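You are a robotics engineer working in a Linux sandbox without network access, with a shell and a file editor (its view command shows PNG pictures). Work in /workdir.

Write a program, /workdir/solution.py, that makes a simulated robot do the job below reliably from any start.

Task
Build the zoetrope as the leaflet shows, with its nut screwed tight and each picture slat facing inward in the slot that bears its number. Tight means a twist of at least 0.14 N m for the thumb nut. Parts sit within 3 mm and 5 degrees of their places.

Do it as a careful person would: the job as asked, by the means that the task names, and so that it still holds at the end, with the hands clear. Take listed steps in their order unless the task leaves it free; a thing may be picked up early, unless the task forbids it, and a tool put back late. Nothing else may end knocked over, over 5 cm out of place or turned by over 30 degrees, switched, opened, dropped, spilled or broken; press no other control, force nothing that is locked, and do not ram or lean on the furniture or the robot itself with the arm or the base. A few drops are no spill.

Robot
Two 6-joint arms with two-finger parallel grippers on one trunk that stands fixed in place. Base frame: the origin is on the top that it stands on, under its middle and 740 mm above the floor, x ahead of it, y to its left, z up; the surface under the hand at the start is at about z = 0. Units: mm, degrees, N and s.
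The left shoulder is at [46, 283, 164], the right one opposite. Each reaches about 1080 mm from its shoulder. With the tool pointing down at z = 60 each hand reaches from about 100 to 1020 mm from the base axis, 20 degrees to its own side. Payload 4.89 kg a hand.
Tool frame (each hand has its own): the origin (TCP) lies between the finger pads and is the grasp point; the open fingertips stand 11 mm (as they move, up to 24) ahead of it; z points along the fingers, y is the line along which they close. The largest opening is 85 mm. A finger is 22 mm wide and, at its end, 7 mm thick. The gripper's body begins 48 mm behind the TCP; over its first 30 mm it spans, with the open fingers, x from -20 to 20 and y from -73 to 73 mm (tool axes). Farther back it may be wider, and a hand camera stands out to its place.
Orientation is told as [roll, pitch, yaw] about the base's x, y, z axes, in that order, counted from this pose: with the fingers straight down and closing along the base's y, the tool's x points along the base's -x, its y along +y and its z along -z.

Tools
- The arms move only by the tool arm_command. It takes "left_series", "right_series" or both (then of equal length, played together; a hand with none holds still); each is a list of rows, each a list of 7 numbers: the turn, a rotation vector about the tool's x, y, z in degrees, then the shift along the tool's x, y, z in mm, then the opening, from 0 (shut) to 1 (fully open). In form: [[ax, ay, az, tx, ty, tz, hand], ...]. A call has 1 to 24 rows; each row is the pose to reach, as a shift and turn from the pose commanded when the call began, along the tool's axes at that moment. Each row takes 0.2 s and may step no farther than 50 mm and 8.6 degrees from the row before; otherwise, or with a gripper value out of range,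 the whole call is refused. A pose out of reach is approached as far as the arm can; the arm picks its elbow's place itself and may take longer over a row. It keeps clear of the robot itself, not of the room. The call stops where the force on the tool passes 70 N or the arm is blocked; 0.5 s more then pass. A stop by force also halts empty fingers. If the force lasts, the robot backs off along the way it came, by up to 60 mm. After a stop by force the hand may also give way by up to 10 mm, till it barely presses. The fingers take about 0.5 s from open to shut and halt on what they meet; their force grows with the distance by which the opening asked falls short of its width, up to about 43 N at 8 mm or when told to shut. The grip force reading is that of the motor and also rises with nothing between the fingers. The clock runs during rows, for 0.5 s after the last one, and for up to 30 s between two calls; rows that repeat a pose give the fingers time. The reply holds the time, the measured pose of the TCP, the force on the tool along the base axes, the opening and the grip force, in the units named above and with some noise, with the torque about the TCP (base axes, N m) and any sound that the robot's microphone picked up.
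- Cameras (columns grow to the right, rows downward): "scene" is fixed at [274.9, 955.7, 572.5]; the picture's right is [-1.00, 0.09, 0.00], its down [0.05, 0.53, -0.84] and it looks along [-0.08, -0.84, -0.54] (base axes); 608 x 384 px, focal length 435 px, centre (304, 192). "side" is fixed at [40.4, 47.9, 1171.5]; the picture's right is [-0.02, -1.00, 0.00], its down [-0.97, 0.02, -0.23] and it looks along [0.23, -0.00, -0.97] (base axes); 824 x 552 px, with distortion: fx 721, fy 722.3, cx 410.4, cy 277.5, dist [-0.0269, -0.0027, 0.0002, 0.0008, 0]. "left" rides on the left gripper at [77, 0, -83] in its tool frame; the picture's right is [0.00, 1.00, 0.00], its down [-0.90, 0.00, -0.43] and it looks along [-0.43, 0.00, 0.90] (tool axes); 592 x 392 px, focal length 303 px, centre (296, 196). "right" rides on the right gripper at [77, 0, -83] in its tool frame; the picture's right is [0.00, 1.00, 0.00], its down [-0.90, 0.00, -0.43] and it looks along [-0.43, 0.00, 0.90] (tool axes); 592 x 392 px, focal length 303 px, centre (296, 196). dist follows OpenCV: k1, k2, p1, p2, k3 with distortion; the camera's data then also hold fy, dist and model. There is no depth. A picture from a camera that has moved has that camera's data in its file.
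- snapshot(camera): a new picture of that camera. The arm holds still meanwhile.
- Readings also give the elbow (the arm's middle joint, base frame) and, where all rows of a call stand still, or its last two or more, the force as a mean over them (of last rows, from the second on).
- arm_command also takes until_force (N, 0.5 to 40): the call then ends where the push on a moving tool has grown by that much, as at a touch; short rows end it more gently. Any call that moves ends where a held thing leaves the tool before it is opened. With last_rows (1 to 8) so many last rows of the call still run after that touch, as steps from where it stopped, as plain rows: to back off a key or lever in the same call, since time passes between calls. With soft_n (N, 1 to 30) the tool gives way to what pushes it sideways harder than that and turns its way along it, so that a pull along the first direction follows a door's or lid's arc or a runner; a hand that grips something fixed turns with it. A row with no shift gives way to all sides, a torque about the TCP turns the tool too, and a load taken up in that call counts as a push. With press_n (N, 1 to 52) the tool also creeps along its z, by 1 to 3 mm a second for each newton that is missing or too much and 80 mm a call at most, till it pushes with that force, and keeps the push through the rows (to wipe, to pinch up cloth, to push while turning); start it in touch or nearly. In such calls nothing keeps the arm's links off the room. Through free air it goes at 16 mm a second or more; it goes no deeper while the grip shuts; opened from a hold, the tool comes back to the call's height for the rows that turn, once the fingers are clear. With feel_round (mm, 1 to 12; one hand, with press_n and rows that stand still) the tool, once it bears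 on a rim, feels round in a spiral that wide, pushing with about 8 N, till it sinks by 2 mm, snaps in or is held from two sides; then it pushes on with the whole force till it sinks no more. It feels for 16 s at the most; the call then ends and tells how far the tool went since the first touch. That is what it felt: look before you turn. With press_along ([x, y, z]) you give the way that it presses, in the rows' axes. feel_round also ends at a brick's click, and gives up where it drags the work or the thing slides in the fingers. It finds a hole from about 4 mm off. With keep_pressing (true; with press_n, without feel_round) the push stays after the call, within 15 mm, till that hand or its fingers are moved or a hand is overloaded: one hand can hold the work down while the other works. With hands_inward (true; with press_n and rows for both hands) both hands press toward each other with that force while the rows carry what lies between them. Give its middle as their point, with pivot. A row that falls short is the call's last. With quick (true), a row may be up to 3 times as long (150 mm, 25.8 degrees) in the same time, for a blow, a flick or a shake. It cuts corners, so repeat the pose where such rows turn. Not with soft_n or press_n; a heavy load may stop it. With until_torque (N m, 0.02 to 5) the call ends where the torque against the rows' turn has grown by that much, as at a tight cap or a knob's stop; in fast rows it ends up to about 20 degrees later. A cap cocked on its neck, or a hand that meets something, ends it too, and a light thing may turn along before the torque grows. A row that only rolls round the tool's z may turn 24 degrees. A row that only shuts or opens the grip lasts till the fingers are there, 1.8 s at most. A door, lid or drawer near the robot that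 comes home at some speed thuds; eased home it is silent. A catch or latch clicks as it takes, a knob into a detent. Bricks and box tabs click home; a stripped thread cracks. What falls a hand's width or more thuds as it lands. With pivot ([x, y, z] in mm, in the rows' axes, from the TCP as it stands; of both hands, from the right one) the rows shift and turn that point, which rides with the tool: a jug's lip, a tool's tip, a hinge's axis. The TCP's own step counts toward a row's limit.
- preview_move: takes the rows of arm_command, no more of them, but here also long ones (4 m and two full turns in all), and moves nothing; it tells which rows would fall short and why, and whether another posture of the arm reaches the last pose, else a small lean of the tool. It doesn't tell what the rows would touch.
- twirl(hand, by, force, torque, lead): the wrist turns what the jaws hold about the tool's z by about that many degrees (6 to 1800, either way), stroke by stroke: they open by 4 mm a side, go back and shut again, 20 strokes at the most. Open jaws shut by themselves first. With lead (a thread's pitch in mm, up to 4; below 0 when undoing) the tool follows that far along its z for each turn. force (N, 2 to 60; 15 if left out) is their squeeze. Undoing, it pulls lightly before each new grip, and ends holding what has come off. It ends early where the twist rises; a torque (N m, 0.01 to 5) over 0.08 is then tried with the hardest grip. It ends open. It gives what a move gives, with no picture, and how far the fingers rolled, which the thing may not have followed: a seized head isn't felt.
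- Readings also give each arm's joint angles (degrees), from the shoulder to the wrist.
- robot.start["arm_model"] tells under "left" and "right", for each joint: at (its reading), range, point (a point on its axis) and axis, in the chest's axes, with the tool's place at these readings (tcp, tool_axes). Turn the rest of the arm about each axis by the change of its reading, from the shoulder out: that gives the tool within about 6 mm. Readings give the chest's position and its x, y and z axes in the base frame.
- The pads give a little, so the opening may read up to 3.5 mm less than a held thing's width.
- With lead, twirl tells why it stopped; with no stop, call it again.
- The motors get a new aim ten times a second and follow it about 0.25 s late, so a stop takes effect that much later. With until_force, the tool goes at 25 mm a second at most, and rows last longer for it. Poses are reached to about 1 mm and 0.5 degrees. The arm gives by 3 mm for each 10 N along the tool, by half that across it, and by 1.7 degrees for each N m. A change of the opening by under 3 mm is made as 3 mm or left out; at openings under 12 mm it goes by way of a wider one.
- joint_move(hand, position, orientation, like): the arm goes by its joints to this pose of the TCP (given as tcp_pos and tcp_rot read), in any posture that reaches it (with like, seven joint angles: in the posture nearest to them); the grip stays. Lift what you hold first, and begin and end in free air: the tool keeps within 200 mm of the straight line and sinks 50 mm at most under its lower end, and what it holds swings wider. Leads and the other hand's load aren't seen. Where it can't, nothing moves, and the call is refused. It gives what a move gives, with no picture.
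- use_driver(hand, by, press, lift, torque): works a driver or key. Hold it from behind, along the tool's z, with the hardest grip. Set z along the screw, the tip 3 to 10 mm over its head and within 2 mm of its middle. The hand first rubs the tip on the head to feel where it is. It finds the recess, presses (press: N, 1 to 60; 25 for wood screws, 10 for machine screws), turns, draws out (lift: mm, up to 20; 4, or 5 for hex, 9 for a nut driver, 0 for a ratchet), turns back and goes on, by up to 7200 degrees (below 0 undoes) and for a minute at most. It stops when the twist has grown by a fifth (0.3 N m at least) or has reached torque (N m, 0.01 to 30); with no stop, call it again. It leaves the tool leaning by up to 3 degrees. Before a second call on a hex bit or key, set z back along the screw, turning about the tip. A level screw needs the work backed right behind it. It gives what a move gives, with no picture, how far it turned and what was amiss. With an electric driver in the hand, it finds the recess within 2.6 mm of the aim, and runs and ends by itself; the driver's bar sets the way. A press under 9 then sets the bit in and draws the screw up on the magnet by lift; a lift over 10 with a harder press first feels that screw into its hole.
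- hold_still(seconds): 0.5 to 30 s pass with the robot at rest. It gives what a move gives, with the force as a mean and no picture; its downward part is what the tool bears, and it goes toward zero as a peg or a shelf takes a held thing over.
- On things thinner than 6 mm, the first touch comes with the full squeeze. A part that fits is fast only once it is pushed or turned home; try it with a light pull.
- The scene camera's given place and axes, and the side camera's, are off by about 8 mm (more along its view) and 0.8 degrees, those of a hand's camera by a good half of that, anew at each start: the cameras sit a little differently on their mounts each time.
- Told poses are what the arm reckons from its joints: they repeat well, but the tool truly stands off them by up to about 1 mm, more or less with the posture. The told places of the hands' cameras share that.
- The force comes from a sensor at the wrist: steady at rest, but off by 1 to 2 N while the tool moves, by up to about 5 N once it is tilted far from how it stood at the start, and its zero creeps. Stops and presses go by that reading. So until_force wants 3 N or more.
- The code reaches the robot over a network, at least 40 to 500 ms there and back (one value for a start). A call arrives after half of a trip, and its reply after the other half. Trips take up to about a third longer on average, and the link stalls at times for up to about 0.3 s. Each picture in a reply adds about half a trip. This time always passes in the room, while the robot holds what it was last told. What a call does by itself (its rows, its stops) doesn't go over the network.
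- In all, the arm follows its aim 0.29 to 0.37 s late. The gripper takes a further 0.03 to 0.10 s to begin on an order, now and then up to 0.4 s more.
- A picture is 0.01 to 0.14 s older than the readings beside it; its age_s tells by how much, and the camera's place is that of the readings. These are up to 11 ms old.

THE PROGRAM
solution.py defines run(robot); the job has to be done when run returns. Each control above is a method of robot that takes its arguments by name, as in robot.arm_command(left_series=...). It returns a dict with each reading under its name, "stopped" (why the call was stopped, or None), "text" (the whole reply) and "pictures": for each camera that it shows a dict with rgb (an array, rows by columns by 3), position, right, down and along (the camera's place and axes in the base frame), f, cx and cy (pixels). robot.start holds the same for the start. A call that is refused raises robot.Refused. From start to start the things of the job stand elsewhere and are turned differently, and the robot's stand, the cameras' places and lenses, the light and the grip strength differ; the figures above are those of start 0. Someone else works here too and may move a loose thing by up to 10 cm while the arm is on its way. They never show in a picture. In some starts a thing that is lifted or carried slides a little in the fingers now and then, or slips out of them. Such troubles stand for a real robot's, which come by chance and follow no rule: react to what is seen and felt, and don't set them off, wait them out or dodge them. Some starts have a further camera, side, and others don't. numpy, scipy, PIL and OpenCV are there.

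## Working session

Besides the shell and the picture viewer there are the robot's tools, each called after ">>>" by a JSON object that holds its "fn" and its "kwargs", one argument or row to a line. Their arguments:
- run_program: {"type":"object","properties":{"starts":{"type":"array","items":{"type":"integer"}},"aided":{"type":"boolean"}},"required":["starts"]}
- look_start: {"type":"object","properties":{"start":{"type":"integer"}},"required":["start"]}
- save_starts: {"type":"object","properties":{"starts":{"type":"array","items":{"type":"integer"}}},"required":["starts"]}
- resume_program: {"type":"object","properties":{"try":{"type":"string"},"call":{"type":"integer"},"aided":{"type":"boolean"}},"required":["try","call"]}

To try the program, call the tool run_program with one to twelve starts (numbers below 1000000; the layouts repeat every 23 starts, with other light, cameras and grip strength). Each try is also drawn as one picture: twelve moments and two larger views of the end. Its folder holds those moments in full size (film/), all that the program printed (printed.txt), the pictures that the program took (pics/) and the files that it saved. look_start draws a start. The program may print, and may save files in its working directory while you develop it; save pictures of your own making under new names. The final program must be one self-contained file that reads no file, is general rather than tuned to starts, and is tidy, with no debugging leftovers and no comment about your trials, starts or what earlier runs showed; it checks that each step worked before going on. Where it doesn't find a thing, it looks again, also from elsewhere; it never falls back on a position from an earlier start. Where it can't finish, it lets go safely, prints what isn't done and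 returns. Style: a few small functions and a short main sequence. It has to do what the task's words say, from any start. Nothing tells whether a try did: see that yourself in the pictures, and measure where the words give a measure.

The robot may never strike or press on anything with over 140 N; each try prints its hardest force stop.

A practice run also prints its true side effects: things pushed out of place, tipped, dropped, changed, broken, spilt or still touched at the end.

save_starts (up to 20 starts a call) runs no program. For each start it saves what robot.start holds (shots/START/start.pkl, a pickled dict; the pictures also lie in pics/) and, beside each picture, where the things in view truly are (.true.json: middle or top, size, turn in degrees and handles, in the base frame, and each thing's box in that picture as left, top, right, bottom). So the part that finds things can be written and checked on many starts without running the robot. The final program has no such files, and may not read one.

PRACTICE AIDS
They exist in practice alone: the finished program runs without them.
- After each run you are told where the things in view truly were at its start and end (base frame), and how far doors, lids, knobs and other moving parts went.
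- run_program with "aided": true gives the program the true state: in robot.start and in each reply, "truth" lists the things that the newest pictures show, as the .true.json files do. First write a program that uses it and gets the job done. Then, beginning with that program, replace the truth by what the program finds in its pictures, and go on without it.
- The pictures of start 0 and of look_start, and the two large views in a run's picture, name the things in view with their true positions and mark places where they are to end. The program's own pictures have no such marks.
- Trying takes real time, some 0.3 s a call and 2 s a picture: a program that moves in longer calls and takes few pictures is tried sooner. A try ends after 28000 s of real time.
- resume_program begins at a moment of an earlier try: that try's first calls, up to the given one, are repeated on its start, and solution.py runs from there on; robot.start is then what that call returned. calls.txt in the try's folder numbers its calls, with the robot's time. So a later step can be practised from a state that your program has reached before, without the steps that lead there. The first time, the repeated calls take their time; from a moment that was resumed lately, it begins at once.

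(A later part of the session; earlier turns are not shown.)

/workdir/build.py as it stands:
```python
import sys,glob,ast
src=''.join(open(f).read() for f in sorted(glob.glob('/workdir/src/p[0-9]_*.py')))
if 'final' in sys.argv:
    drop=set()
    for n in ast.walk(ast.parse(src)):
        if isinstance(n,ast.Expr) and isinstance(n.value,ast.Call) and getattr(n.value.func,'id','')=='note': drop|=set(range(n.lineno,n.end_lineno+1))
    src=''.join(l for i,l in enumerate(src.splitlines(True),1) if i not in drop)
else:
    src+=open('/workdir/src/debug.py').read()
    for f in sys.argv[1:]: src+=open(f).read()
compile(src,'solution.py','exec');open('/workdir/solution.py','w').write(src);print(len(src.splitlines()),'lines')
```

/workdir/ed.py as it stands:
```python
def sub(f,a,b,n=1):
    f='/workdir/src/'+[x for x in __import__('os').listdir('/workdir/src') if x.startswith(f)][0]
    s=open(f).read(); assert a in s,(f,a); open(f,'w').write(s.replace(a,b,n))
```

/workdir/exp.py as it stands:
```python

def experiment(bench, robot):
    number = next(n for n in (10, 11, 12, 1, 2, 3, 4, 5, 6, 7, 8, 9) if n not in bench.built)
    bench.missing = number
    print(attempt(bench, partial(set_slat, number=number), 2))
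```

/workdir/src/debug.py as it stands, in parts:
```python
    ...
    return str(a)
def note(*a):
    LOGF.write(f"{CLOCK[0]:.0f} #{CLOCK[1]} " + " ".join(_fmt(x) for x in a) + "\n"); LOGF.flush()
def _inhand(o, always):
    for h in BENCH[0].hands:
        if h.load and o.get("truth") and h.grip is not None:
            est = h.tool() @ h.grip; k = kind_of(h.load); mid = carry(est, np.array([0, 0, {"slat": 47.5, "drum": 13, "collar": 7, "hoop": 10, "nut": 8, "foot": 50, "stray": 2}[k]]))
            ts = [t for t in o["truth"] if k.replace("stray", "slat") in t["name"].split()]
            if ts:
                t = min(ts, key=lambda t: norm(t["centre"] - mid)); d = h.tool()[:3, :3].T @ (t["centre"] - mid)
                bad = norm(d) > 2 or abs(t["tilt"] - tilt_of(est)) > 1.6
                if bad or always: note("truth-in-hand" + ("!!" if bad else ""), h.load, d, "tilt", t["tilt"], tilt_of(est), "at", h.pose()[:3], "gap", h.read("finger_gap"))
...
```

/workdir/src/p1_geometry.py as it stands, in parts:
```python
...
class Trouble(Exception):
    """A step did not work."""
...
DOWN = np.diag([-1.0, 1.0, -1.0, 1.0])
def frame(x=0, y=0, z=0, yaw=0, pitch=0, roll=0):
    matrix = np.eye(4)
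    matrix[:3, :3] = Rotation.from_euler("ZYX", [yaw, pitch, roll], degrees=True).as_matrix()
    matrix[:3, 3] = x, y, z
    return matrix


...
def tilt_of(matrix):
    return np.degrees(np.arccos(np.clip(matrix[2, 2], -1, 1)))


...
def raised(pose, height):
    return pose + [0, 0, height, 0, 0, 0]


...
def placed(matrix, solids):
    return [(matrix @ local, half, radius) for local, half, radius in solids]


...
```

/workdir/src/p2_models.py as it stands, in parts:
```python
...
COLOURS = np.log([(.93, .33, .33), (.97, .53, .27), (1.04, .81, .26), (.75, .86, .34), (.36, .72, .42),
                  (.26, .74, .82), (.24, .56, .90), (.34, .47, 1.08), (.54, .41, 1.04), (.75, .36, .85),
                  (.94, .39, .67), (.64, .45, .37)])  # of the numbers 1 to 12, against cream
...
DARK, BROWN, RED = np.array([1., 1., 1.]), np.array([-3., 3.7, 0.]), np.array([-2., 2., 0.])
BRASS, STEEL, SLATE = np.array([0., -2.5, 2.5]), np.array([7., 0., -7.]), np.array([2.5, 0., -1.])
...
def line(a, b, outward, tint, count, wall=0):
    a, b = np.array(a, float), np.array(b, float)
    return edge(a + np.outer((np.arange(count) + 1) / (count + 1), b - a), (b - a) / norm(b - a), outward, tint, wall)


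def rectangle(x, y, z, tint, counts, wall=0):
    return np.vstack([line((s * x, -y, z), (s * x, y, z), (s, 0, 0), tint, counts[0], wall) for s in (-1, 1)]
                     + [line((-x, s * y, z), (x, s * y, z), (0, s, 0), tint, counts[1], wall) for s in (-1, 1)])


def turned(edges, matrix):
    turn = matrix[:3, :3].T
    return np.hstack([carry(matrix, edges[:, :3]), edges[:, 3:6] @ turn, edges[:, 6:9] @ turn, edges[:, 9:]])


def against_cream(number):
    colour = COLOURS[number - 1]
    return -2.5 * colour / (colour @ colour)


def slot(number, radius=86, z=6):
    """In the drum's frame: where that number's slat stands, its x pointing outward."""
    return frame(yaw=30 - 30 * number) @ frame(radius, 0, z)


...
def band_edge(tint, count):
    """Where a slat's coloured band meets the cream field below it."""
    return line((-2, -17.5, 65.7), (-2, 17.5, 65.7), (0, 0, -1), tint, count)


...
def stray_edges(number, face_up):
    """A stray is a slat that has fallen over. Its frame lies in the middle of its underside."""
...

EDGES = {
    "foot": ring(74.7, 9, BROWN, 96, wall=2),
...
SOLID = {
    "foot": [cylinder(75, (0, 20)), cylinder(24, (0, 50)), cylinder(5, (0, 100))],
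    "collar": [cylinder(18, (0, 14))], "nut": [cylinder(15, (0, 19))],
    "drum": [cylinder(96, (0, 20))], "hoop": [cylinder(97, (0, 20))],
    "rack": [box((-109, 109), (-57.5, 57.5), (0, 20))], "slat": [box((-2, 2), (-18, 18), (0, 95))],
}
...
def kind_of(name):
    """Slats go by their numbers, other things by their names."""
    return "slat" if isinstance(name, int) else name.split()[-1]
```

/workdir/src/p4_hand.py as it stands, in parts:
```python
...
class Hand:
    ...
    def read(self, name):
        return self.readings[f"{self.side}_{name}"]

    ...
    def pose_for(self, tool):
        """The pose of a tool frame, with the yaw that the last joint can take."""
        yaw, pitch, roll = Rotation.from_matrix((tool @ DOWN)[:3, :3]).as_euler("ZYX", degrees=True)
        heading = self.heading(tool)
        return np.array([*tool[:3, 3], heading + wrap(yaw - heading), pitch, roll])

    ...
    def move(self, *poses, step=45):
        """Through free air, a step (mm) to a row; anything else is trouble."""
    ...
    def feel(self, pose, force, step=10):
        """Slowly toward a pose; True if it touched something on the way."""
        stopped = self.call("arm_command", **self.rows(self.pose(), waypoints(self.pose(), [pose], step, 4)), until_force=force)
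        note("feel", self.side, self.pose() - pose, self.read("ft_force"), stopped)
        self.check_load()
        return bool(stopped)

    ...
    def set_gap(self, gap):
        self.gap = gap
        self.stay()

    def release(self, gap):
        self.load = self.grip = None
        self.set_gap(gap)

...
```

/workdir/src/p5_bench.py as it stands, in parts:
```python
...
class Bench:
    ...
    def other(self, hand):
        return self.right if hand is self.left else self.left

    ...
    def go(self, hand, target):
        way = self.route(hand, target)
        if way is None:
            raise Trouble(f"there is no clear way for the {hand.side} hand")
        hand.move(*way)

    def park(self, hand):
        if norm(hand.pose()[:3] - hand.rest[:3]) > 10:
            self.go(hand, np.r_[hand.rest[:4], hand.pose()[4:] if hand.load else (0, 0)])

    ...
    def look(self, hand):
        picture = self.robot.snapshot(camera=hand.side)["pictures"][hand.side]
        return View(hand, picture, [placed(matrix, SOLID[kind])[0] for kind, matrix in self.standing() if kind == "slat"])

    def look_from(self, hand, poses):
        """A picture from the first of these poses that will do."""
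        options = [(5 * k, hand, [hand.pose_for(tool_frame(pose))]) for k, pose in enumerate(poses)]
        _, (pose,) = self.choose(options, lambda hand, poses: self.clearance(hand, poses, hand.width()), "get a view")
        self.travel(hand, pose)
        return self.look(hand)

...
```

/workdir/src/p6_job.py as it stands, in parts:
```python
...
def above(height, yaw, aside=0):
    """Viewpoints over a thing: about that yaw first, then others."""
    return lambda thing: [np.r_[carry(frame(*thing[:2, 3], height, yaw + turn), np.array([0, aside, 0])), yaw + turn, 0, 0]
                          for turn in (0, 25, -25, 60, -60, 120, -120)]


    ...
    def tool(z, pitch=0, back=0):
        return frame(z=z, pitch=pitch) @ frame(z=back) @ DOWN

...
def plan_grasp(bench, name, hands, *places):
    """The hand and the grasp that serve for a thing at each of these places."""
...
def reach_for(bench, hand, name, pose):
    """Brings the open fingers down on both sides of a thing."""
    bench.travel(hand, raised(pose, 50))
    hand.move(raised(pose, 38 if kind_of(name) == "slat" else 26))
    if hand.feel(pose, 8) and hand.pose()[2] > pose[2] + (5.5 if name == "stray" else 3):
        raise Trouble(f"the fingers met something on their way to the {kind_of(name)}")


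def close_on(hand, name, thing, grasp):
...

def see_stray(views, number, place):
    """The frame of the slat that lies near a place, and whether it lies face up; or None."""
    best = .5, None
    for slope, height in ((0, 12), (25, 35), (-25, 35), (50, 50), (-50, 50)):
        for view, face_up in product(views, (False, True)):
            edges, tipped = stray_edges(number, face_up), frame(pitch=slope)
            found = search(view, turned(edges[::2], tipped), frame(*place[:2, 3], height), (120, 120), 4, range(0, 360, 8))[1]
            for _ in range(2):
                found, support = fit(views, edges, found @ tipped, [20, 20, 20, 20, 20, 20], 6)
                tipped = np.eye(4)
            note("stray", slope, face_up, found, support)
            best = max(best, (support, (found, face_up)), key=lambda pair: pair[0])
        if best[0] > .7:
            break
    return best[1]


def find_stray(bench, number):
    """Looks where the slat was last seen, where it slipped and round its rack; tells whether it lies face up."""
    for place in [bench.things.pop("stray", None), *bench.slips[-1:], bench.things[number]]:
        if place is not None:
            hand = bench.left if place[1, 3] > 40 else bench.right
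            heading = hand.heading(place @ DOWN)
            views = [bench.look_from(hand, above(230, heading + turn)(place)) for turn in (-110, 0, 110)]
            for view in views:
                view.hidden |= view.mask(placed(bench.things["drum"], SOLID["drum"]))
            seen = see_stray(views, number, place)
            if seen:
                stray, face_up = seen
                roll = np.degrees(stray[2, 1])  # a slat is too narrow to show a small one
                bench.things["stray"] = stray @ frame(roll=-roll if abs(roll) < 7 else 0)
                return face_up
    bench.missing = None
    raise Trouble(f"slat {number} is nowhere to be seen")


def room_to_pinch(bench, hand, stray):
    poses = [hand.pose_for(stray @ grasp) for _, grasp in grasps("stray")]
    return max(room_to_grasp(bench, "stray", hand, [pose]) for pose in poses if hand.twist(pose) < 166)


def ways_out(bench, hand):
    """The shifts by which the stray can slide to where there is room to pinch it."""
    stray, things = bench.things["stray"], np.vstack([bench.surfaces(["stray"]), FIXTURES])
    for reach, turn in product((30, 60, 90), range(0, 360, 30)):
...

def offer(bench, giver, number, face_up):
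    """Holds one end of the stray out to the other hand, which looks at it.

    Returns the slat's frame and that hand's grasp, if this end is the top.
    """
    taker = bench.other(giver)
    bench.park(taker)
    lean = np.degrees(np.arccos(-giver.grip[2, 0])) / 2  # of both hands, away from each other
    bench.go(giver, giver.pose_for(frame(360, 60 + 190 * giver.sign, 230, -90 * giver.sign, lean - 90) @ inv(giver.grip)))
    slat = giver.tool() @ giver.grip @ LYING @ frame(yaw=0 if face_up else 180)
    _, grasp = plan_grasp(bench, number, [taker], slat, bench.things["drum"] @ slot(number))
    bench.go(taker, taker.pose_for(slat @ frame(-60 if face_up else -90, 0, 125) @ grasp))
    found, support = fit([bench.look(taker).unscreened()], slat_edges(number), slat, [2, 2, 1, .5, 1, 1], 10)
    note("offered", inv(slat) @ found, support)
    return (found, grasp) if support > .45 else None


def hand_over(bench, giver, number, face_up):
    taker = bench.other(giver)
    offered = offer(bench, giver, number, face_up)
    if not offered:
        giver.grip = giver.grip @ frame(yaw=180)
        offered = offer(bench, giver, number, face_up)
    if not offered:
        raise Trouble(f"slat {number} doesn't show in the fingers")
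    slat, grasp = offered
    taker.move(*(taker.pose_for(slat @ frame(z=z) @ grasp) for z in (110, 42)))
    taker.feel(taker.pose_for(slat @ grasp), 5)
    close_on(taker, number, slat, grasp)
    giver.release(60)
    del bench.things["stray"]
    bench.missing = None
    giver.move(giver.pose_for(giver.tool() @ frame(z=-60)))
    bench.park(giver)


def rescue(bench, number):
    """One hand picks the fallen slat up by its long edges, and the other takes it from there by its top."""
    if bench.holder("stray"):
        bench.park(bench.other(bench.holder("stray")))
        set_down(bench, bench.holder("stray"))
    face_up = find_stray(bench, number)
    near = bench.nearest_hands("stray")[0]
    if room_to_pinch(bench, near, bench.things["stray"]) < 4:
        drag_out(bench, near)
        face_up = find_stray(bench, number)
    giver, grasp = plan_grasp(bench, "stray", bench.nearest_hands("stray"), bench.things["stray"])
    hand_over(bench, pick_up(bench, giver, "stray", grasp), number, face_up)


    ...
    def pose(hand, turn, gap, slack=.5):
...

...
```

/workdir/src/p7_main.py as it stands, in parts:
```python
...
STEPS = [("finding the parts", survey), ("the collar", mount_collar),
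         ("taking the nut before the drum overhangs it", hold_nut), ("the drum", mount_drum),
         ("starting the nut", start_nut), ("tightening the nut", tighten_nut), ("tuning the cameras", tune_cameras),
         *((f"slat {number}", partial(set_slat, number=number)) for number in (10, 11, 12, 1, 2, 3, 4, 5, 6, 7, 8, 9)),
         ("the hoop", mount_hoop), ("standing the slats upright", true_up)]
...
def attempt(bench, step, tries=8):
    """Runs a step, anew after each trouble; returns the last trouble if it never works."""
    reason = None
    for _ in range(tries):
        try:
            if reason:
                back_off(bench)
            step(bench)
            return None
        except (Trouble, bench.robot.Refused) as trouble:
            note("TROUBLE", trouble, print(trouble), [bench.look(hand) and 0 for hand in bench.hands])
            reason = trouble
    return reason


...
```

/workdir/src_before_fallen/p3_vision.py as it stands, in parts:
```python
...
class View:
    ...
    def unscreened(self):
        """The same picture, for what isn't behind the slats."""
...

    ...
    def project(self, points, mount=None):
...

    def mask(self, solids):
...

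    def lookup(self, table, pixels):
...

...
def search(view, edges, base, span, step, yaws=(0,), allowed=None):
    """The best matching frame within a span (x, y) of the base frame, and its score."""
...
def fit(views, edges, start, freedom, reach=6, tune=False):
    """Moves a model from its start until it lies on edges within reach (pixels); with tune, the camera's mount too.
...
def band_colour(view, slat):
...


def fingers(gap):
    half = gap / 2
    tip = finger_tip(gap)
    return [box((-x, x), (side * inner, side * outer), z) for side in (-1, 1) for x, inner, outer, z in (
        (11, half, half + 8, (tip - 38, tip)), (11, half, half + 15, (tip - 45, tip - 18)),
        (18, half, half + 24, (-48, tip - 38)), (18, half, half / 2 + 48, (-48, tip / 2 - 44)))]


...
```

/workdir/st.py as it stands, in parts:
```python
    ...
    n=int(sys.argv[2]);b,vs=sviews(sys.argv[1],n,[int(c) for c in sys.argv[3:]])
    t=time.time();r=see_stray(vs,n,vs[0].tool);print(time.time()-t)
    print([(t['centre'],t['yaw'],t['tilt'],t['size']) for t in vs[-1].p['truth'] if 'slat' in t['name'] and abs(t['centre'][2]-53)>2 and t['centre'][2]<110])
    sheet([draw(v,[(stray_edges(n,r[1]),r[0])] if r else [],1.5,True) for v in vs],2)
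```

View /workdir/v/a.png

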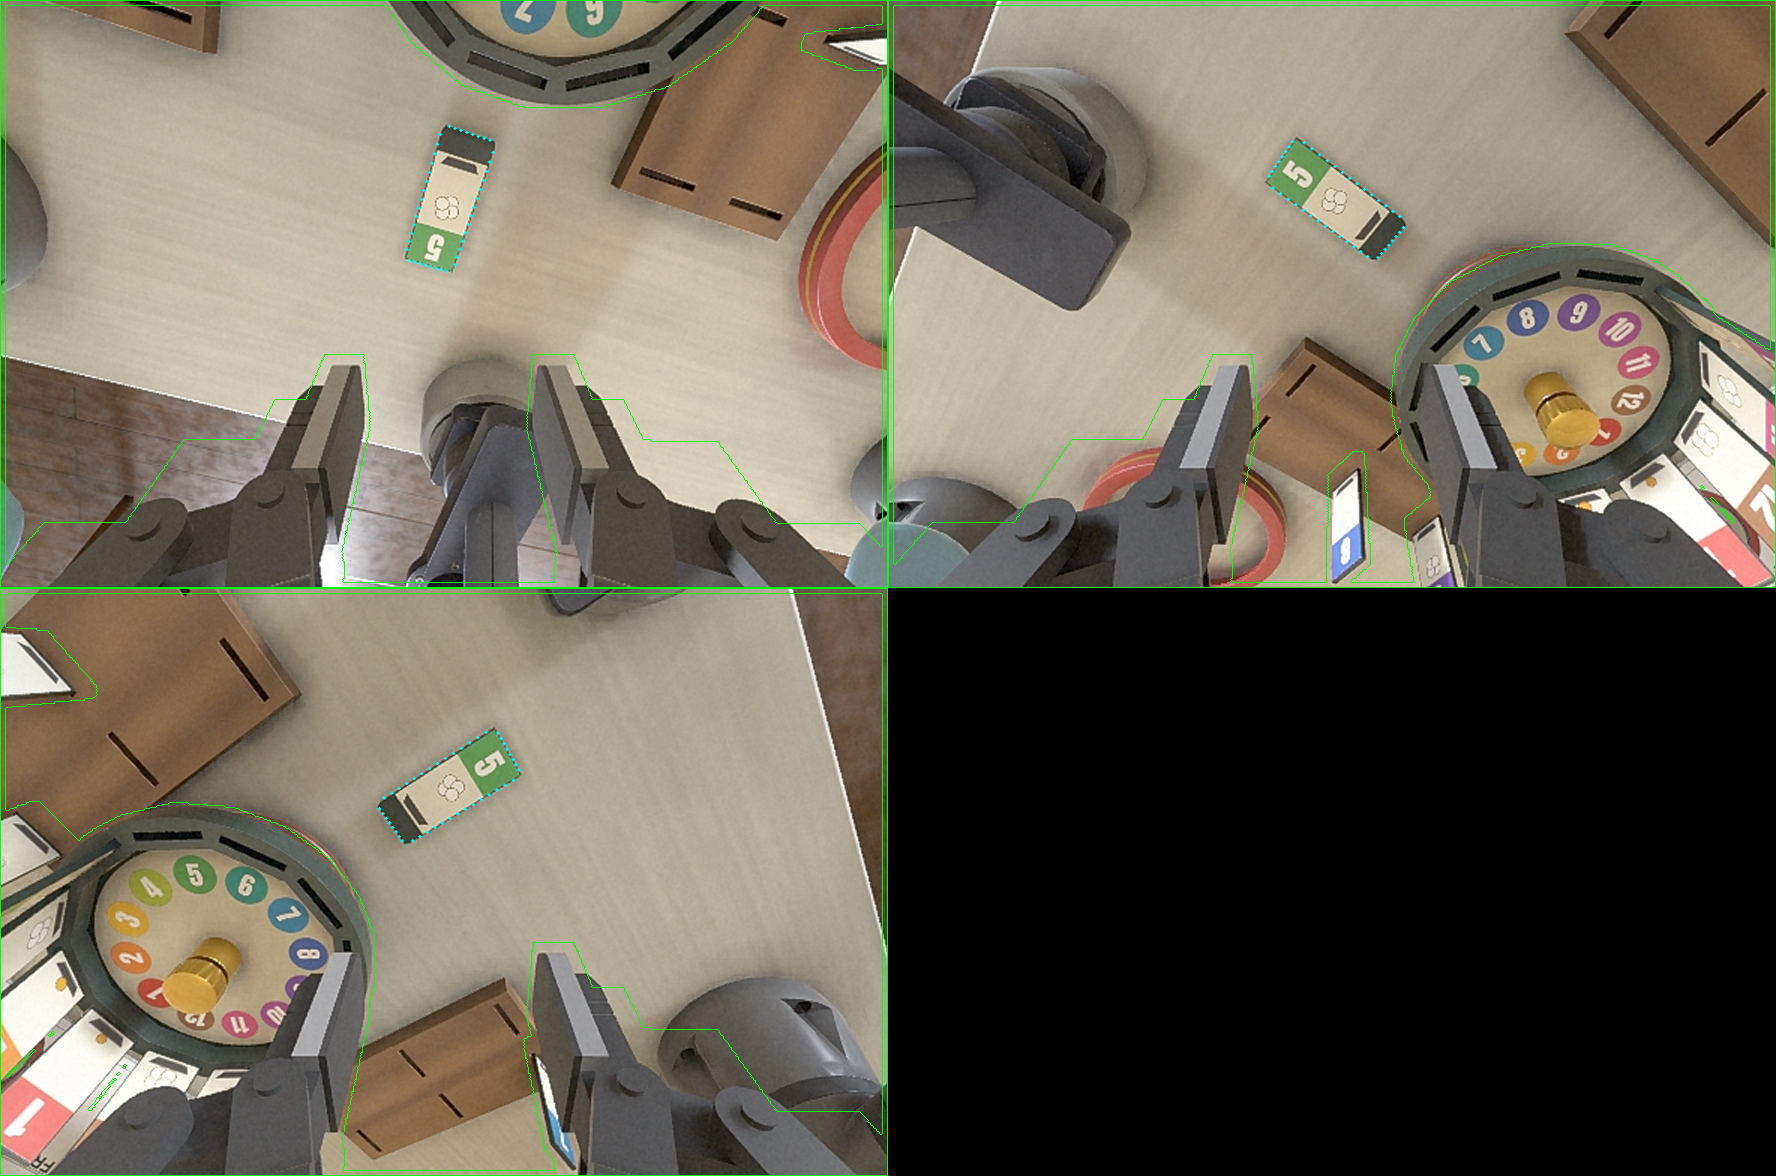

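```bash
cd /workdir && export OMP_NUM_THREADS=1 && python3 - <<'E'
from ed import sub
s=open('src/p2_models.py').read()
a=s.index('LYING = ');b=s.index('EDGES = {')
s=s[:a]+'''# A stray is a slat that has fallen over. Its frame lies in the middle of its underside.
LYING = frame(z=2, pitch=90) @ frame(z=-47.5)  # the slat's frame in it, face up and its top toward +x
STRAY_OUTLINE = rectangle(47.5, 18, 4, SLATE, (8, 14), wall=4)


def stray_picture(number):
    parts = [band_edge(against_cream(number), 8), line((-2, -17.5, 94), (-2, 17.5, 94), (0, 0, 1), -hue(number), 4)]
    for s in (-1, 1):
        parts.append(line((-2, s * 17.5, 65.7), (-2, s * 17.5, 94), (0, s, 0), -hue(number), 5))
        parts.append(line((-2, s * 17.5, 22), (-2, s * 17.5, 65.7), (0, s, 0), -DARK, 5))
    return np.vstack([turned(np.vstack(parts), LYING), STRAY_OUTLINE[STRAY_OUTLINE[:, 0] < -33]])


'''+s[b:]
open('src/p2_models.py','w').write(s)
sub('p2','''def slot(number''','''def hue(number):
    """A tint that gives 1 for that number's colour and 0 for any grey."""
    colour = COLOURS[number - 1] - COLOURS[number - 1].mean()
    return colour / (colour @ colour)


def slot(number''')
sub('p3','''def fingers(gap):''','''def shows_band(views, slat, number):
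    colours = [colour for view in views for colour in [band_colour(view, slat)] if colour is not None]
    return bool(colours) and np.mean(colours, 0) @ hue(number) > .45


def fit_stray(views, number, start):
    """From a rough frame: how sure it is that the slat lies there, its frame, and whether it lies face up."""
    found, support = fit(views, STRAY_OUTLINE, fit(views, STRAY_OUTLINE, start, np.full(6, 20))[0], np.full(6, 20))
    for end in (found, found @ frame(yaw=180)):
        if shows_band(views, end @ LYING, number):
            found, support = fit(views, stray_picture(number), end, np.full(6, 20))
            return support + .15, found, True
    return support, found, False


def see_stray(views, number, place):
    """The best such fit round a place: flat ones are tried first, then ever steeper ones."""
    fits = []
    for slope, height in ((0, 12), (25, 35), (-25, 35), (50, 50), (-50, 50)):
        for view, edges in product(views, (STRAY_OUTLINE, stray_picture(number))):
            start = search(view, turned(edges[::2], frame(pitch=slope)), frame(*place[:2, 3], height), (140, 140), 4,
                           range(0, 360, 8), lambda points: ~view.lookup(view.hidden, view.project(points)))[1]
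            fits.append(fit_stray(views, number, start @ frame(pitch=slope)))
            note("stray", slope, fits[-1][2], fits[-1][1], fits[-1][0])
        best = max(fits, key=lambda found: found[0])
        if best[0] > .75:
            break
    return best


def fingers(gap):''')
s=open('src/p6_job.py').read()
a=s.index('def see_stray');b=s.index('def room_to_pinch')
s=s[:a]+'''def find_stray(bench, number):
    """Looks where the slat slipped, where it was last seen and round its rack; tells whether it lies face up."""
    rack = bench.things["left rack" if bench.things[number][1, 3] > 85 else "right rack"]
    places = [*bench.slips[-1:], bench.things.pop("stray", bench.things[number]), rack, frame(0, 170 * np.sign(rack[1, 3])) @ rack]
    for _ in range(6):
        place = places.pop(0)
        hand = bench.left if place[1, 3] > bench.things["drum"][1, 3] else bench.right
        heading = hand.heading(place @ DOWN)
        views = [bench.look_from(hand, above(230, heading + turn)(place)) for turn in (-110, 0, 110)]
        for view in views:
            view.hidden |= view.mask(placed(bench.things["drum"], SOLID["drum"]))
        support, stray, face_up = see_stray(views, number, place)
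        note("found stray", stray, face_up, support)
        if support > .6 and norm((stray - place)[:2, 3]) < 80:
            roll = np.degrees(stray[2, 1])  # a slat is too narrow to show a small one
            bench.things["stray"] = stray @ frame(roll=-roll if abs(roll) < 7 else 0)
            bench.slips.clear()
            return face_up
        if support > .6:
            places.insert(0, stray)
        if not places:
            break
    bench.missing = None
    raise Trouble(f"slat {number} is nowhere to be seen")


'''+s[b:]
a=s.index('def offer');b=s.index('def rescue')
s=s[:a]+'''def offer(bench, giver, number, face_up):
    """Holds one end of the stray out to the other hand, well beside the drum.

    Returns the slat's frame and that hand's grasp, if it sees this end to be the top.
    """
    taker = bench.other(giver)
    bench.park(taker)
    lean = np.degrees(np.arccos(-giver.grip[2, 0])) / 2  # of both hands, away from each other
    stray = frame(340, bench.things["drum"][1, 3] + 260 * giver.sign, 85 + 2 * lean, -90 * giver.sign, lean - 90)
    bench.go(giver, giver.pose_for(stray @ inv(giver.grip)))
    slat = giver.tool() @ giver.grip @ LYING @ frame(yaw=0 if face_up else 180)
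    _, grasp = plan_grasp(bench, number, [taker], slat, bench.things["drum"] @ slot(number))
    bench.go(taker, taker.pose_for(slat @ frame(-60 if face_up else -90, 0, 125) @ grasp))
    return (slat, grasp) if shows_band([bench.look(taker).unscreened()], slat, number) else None


def hand_over(bench, giver, number, face_up):
    taker = bench.other(giver)
    offered = offer(bench, giver, number, face_up)
    if not offered:
        giver.grip = giver.grip @ frame(yaw=180)
        offered = offer(bench, giver, number, face_up)
    if not offered:
        raise Trouble(f"slat {number} doesn't show in the fingers")
    slat, grasp = offered
    taker.move(*(taker.pose_for(slat @ frame(z=z) @ grasp) for z in (110, 42)))
    taker.feel(taker.pose_for(slat @ grasp), 5)
    close_on(taker, number, slat, grasp)
    giver.release(60)
    del bench.things["stray"]
    bench.missing = None
    giver.move(giver.pose_for(giver.tool() @ frame(z=-60)))
    bench.park(giver)


'''+s[b:]
open('src/p6_job.py','w').write(s)
sub('p7','tries=8','tries=10')
s=open('st.py').read()
s=s.replace("[(stray_edges(n,r[1]),r[0])] if r else []","[(stray_picture(n) if r[2] else STRAY_OUTLINE,r[1])]").replace("print(time.time()-t)","print(time.time()-t,r[0],par(r[1]),r[2])")
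open('st.py','w').write(s)
E
python3 st.py 033_start97 5 25 28 31; python3 st.py 033_start97 5 57 60 63 | tail -2;  python3 st.py 031_start97 5 4 7 10 | tail -2; python3 st.py 029_start100 3 4 7 10 | tail -2; python3 st.py 033_start97 5 47 50 53 | tail -2; sed -i 's/number=number), 2)/number=number), 4)/' exp.py; python3 resume.py 028_start102 398 exp.py
```

```text
stray 0 False [230.66  72.57 -17.69 -13.34  26.29   7.89] 0.23423423423423423
stray 0 True [ 160.46   79.76   -1.55 -179.88   -0.26   -1.12] 1.15
stray 0 False [ 42.99 -39.18  36.64 -92.     9.39  -3.11] 0.3870967741935484
stray 0 True [ 160.46   79.76   -1.54 -179.87   -0.27   -1.19] 1.15
stray 0 True [ 160.45   79.76   -1.54 -179.86   -0.26   -1.08] 1.15
stray 0 True [ 160.45   79.76   -1.54 -179.86   -0.26   -1.08] 1.15
5.000573396682739 1.15 [ 160.46   79.76   -1.55 -179.88   -0.26   -1.12] True
[([160.0, 80.0, 2.0], 90.0, 90, [36.0, 4.0, 95.0])]
5.244278907775879 1.112962962962963 [240.9  273.18  18.55 165.06  -0.61  -0.46] True
[([241.0, 273.0, 21.0], 75.0, 90, [36.0, 4.0, 95.0])]
4.860004663467407 1.1045454545454545 [333.7  287.72  18.77  93.73  -0.92  -1.65] True
[([333.0, 287.0, 21.0], 4.0, 90, [36.0, 4.0, 95.0])]
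4.036440849304199 0.9696969696969697 [364.8  263.7   17.98  -0.25  -0.59  -1.13] False
[([366.0, 264.0, 21.0], -90.0, 90, [36.0, 4.0, 95.0])]
24.799941301345825 0.5268817204301075 [247.35  -6.53  30.86   0.22  -0.47  55.69] False
[([241.0, 273.0, 21.0], 75.0, 90, [36.0, 4.0, 95.0])]
1450 lines
```

>>> {"fn": "resume_program", "kwargs": {
  "try": "028_start102",
  "call": 398,
  "aided": true
}}

```text
start 102: the program ran to its end; ended at 870 s after 38 calls; force stops 0; side effects: none; picture: runs/034_start102/film.png
truly, at the start (base frame, mm): zoetrope foot middle [338.0, 120.0, 50.0], turned -103.0 degrees; steel collar middle [185.0, 156.0, 7.0], turned -115.0 degrees; slotted drum middle [242.0, 505.0, 13.0], turned -98.0 degrees; picture slat middle [315.0, -46.0, 53.0], turned -90.0 degrees; picture slat middle [220.0, 266.0, 53.0], turned -90.0 degrees; picture slat middle [410.0, 266.0, 53.0], turned -90.0 degrees; picture slat middle [220.0, -46.0, 53.0], turned -90.0 degrees; picture slat middle [315.0, 266.0, 53.0], turned -90.0 degrees; picture slat middle [410.0, -46.0, 53.0], turned -90.0 degrees; picture slat middle [220.0, 330.0, 53.0], turned -90.0 degrees; picture slat middle [315.0, -110.0, 53.0], turned -90.0 degrees; picture slat middle [410.0, -110.0, 53.0], turned -90.0 degrees; picture slat middle [315.0, 330.0, 53.0], turned -90.0 degrees; picture slat middle [220.0, -110.0, 53.0], turned -90.0 degrees; picture slat middle [410.0, 330.0, 53.0], turned -90.0 degrees; red hoop middle [348.0, -289.0, 10.0], turned -94.0 degrees
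truly, at the end (base frame, mm): zoetrope foot middle [338.0, 119.0, 50.0], turned -103.0 degrees; slotted drum middle [338.0, 119.0, 77.0], turned -91.0 degrees; picture slat middle [427.0, 117.0, 117.0], turned -91.0 degrees; picture slat middle [411.0, 75.0, 118.0], turned -121.0 degrees; picture slat middle [379.0, 44.0, 118.0], turned -151.0 degrees; picture slat middle [336.0, 30.0, 117.0], turned 179.0 degrees; picture slat middle [293.0, 45.0, 118.0], turned 149.0 degrees; picture slat middle [262.0, 77.0, 118.0], turned 119.0 degrees; picture slat middle [249.0, 121.0, 117.0], turned 89.0 degrees; picture slat middle [265.0, 162.0, 118.0], turned 59.0 degrees; picture slat middle [295.0, 197.0, 117.0], turned 29.0 degrees; picture slat middle [340.0, 205.0, 118.0], turned -1.0 degrees; picture slat middle [382.0, 191.0, 118.0], turned -31.0 degrees; picture slat middle [413.0, 161.0, 118.0], turned -61.0 degrees; red hoop middle [348.0, -289.0, 10.0], turned -94.0 degrees; thumb nut middle [338.0, 119.0, 100.0], turned 28.0 degrees
None
```

```bash
cd /workdir && grep -v "stray -\?[0-9]* \(True\|False\)\|get a view\|pic " runs/034_start102/log.txt | cut -c1-170 | head -60
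```

```text
806 #10 found stray <[385.7 -148.8 14.2 -64.2 15.6 6.98]> False 0.91
806 #11 chose take the stray right [390.3 -158.7 32.9 -64.1 30.6 0.31] cost 45.4 room 3.38
825 #15 feel right [0.36 0.32 3.97 0.09 -0.20 0.09] [-0.10 -1.20 1.70] stopped in row 3 (right hand): the force on the tool changed by as much as was asked; the commanded
826 #16 before closing [390.8 -158.4 39.1 -64.0 30.4 0.40] [-0.30 -0.40 1.10]
828 #17 closed stray 35.9 40.1 [-0.30 -0.80 1.20]
828 #18 truth-in-hand!! stray [0.34 -0.71 -1.96] tilt 106 15.4 at [390.8 -158.6 39.3] gap 35.9
830 #19 truth-in-hand!! stray [-0.01 -0.57 -1.33] tilt 106 15.5 at [390.7 -158.7 94.0] gap 35.9
830 #20 truth-in-hand!! stray [0.49 -0.57 -2.20] tilt 107 15.5 at [390.7 -158.7 94.0] gap 35.9
835 #21 truth-in-hand!! stray [0.85 -0.04 -1.74] tilt 61 30.0 at [356.9 -158.9 179.3] gap 35.9
838 #22 truth-in-hand!! stray [0.82 -0.44 -1.22] tilt 38 52.5 at [340.6 -159.1 180.0] gap 35.9
838 #23 chose take the slat left [340.6 -117.6 192.9 0.06 0.08 -37.5] cost 2.70 room 12.0
841 #24 truth-in-hand!! stray [0.86 -0.61 -1.28] tilt 39 52.4 at [340.4 -159.0 180.0] gap 35.9
841 #25 truth-in-hand!! stray [0.86 -0.61 -1.28] tilt 39 52.4 at [340.4 -159.0 180.0] gap 35.9
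844 #26 truth-in-hand!! stray [0.74 -0.61 -1.16] tilt 39 52.5 at [340.4 -159.2 180.0] gap 35.9
846 #27 truth-in-hand!! stray [0.86 -0.61 -1.28] tilt 39 52.4 at [340.4 -159.0 180.0] gap 35.9
846 #27 feel left [0.53 0.56 0.03 -0.36 0.12 -0.20] [-0.30 -0.30 -0.70] None
848 #28 truth-in-hand!! stray [0.69 -0.35 -0.23] tilt 38 52.5 at [340.4 -158.8 179.7] gap 35.9
848 #28 closed 9 4.10 36.8 [0.30 -1.90 0.60]
861 #32 truth-in-hand!! 9 [-0.17 -0.37 5.43] tilt 10 9.50 at [306.2 112.9 295.6] gap 4.10
863 #33 truth-in-hand!! 9 [-0.70 -0.05 5.05] tilt 1 0.10 at [294.3 194.2 195.9] gap 4.10
863 #34 truth-in-hand!! 9 [-0.70 -0.05 5.05] tilt 1 0.10 at [294.3 194.2 195.9] gap 4.10
863 #34 measure drum left <[337.9 119.0 64.0 -1.12 0.00 0.00]> support 0.93 moved 1.07
865 #35 truth-in-hand!! 9 [-0.55 -0.31 4.94] tilt 1 0.10 at [295.3 193.9 190.8] gap 4.10
867 #36 truth-in-hand!! 9 [0.35 -0.23 5.45] tilt 1 0.14 at [296.4 194.5 161.3] gap 4.10
867 #36 feel left [0.36 0.33 3.95 -0.08 0.10 0.10] [0.40 0.20 1.40] stopped in row 4 (left hand): the force on the tool changed by as much as was asked; the commanded pos
867 #36 lower 9 [0 0] short 3.95
870 #38 END cpu 7.61
```

```bash
cd /workdir && export OMP_NUM_THREADS=1 && cat > drops.py <<'E'

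# development only: lets some slats go just above the rack, to practise the recovery
RNG = []; DROPPED = set()
_pick_up = pick_up
def pick_up(bench, hand, name, grasp):
    if not RNG: RNG.append(np.random.default_rng(int(abs(bench.things["foot"][:2, 3]).sum() * 1000)))
    rng = RNG[0]
    if kind_of(name) != "slat" or name in DROPPED or rng.random() > .45:
        DROPPED.add(name)
        return _pick_up(bench, hand, name, grasp)
    DROPPED.add(name)
    reach_for(bench, hand, name, hand.pose_for(bench.things[name] @ grasp))
    close_on(hand, name, bench.things[name], grasp)
    hand.move(raised(hand.pose(), 18))
    off = frame(rng.uniform(-4, 4), rng.uniform(-6, 6), rng.uniform(0, 12), rng.uniform(-4, 4), rng.uniform(-5, 5), rng.uniform(-6, 6))
    hand.move(hand.pose_for(bench.things[name] @ frame(z=18) @ off @ grasp))
    hand.load = None; hand.gap = 30
    hand.move(raised(hand.pose(), 5), raised(hand.pose(), 45), step=12)
    bench.slips.append(hand.tool()); hand.set_gap(30)
    o = hand.readings
    note("DROPPED", name, off, bench.things[name][:2, 3], [(t["centre"], t["yaw"], t["tilt"]) for t in o.get("truth", []) if "slat" in t["name"] and norm(t["centre"][:2] - bench.things[name][:2, 3]) < 150 and t["centre"][2] < 110 and (abs(t["centre"][2] - 53) > 1.5 or t["tilt"] > 5)])
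    raise Trouble("let go")
STEPS[:] = STEPS[:-2]
E
python3 - <<'E'
s=open('src/debug.py').read()
if 'TRUE' not in s:
    s=s.replace('''def note(*a):
''','''def note(*a):
    if a[0] == "found stray":
        a += ("TRUE", [(t["centre"], t["yaw"], t["tilt"]) for t in PICS[-1]["truth"] or [] if "slat" in t["name"] and t["centre"][2] < 110 and (abs(t["centre"][2] - 53) > 1.5 or t["tilt"] > 5)])
''')
    s=s.replace('abs(t["tilt"] - tilt_of(est)) > 1.6','(k != "stray" and abs(t["tilt"] - tilt_of(est)) > 1.6)')
    open('src/debug.py','w').write(s)
from ed import sub
sub('p7','note("TROUBLE", trouble, print(trouble), ','note("TROUBLE", trouble, ')
E
python3 build.py drops.py
```

```text
1458 lines
```

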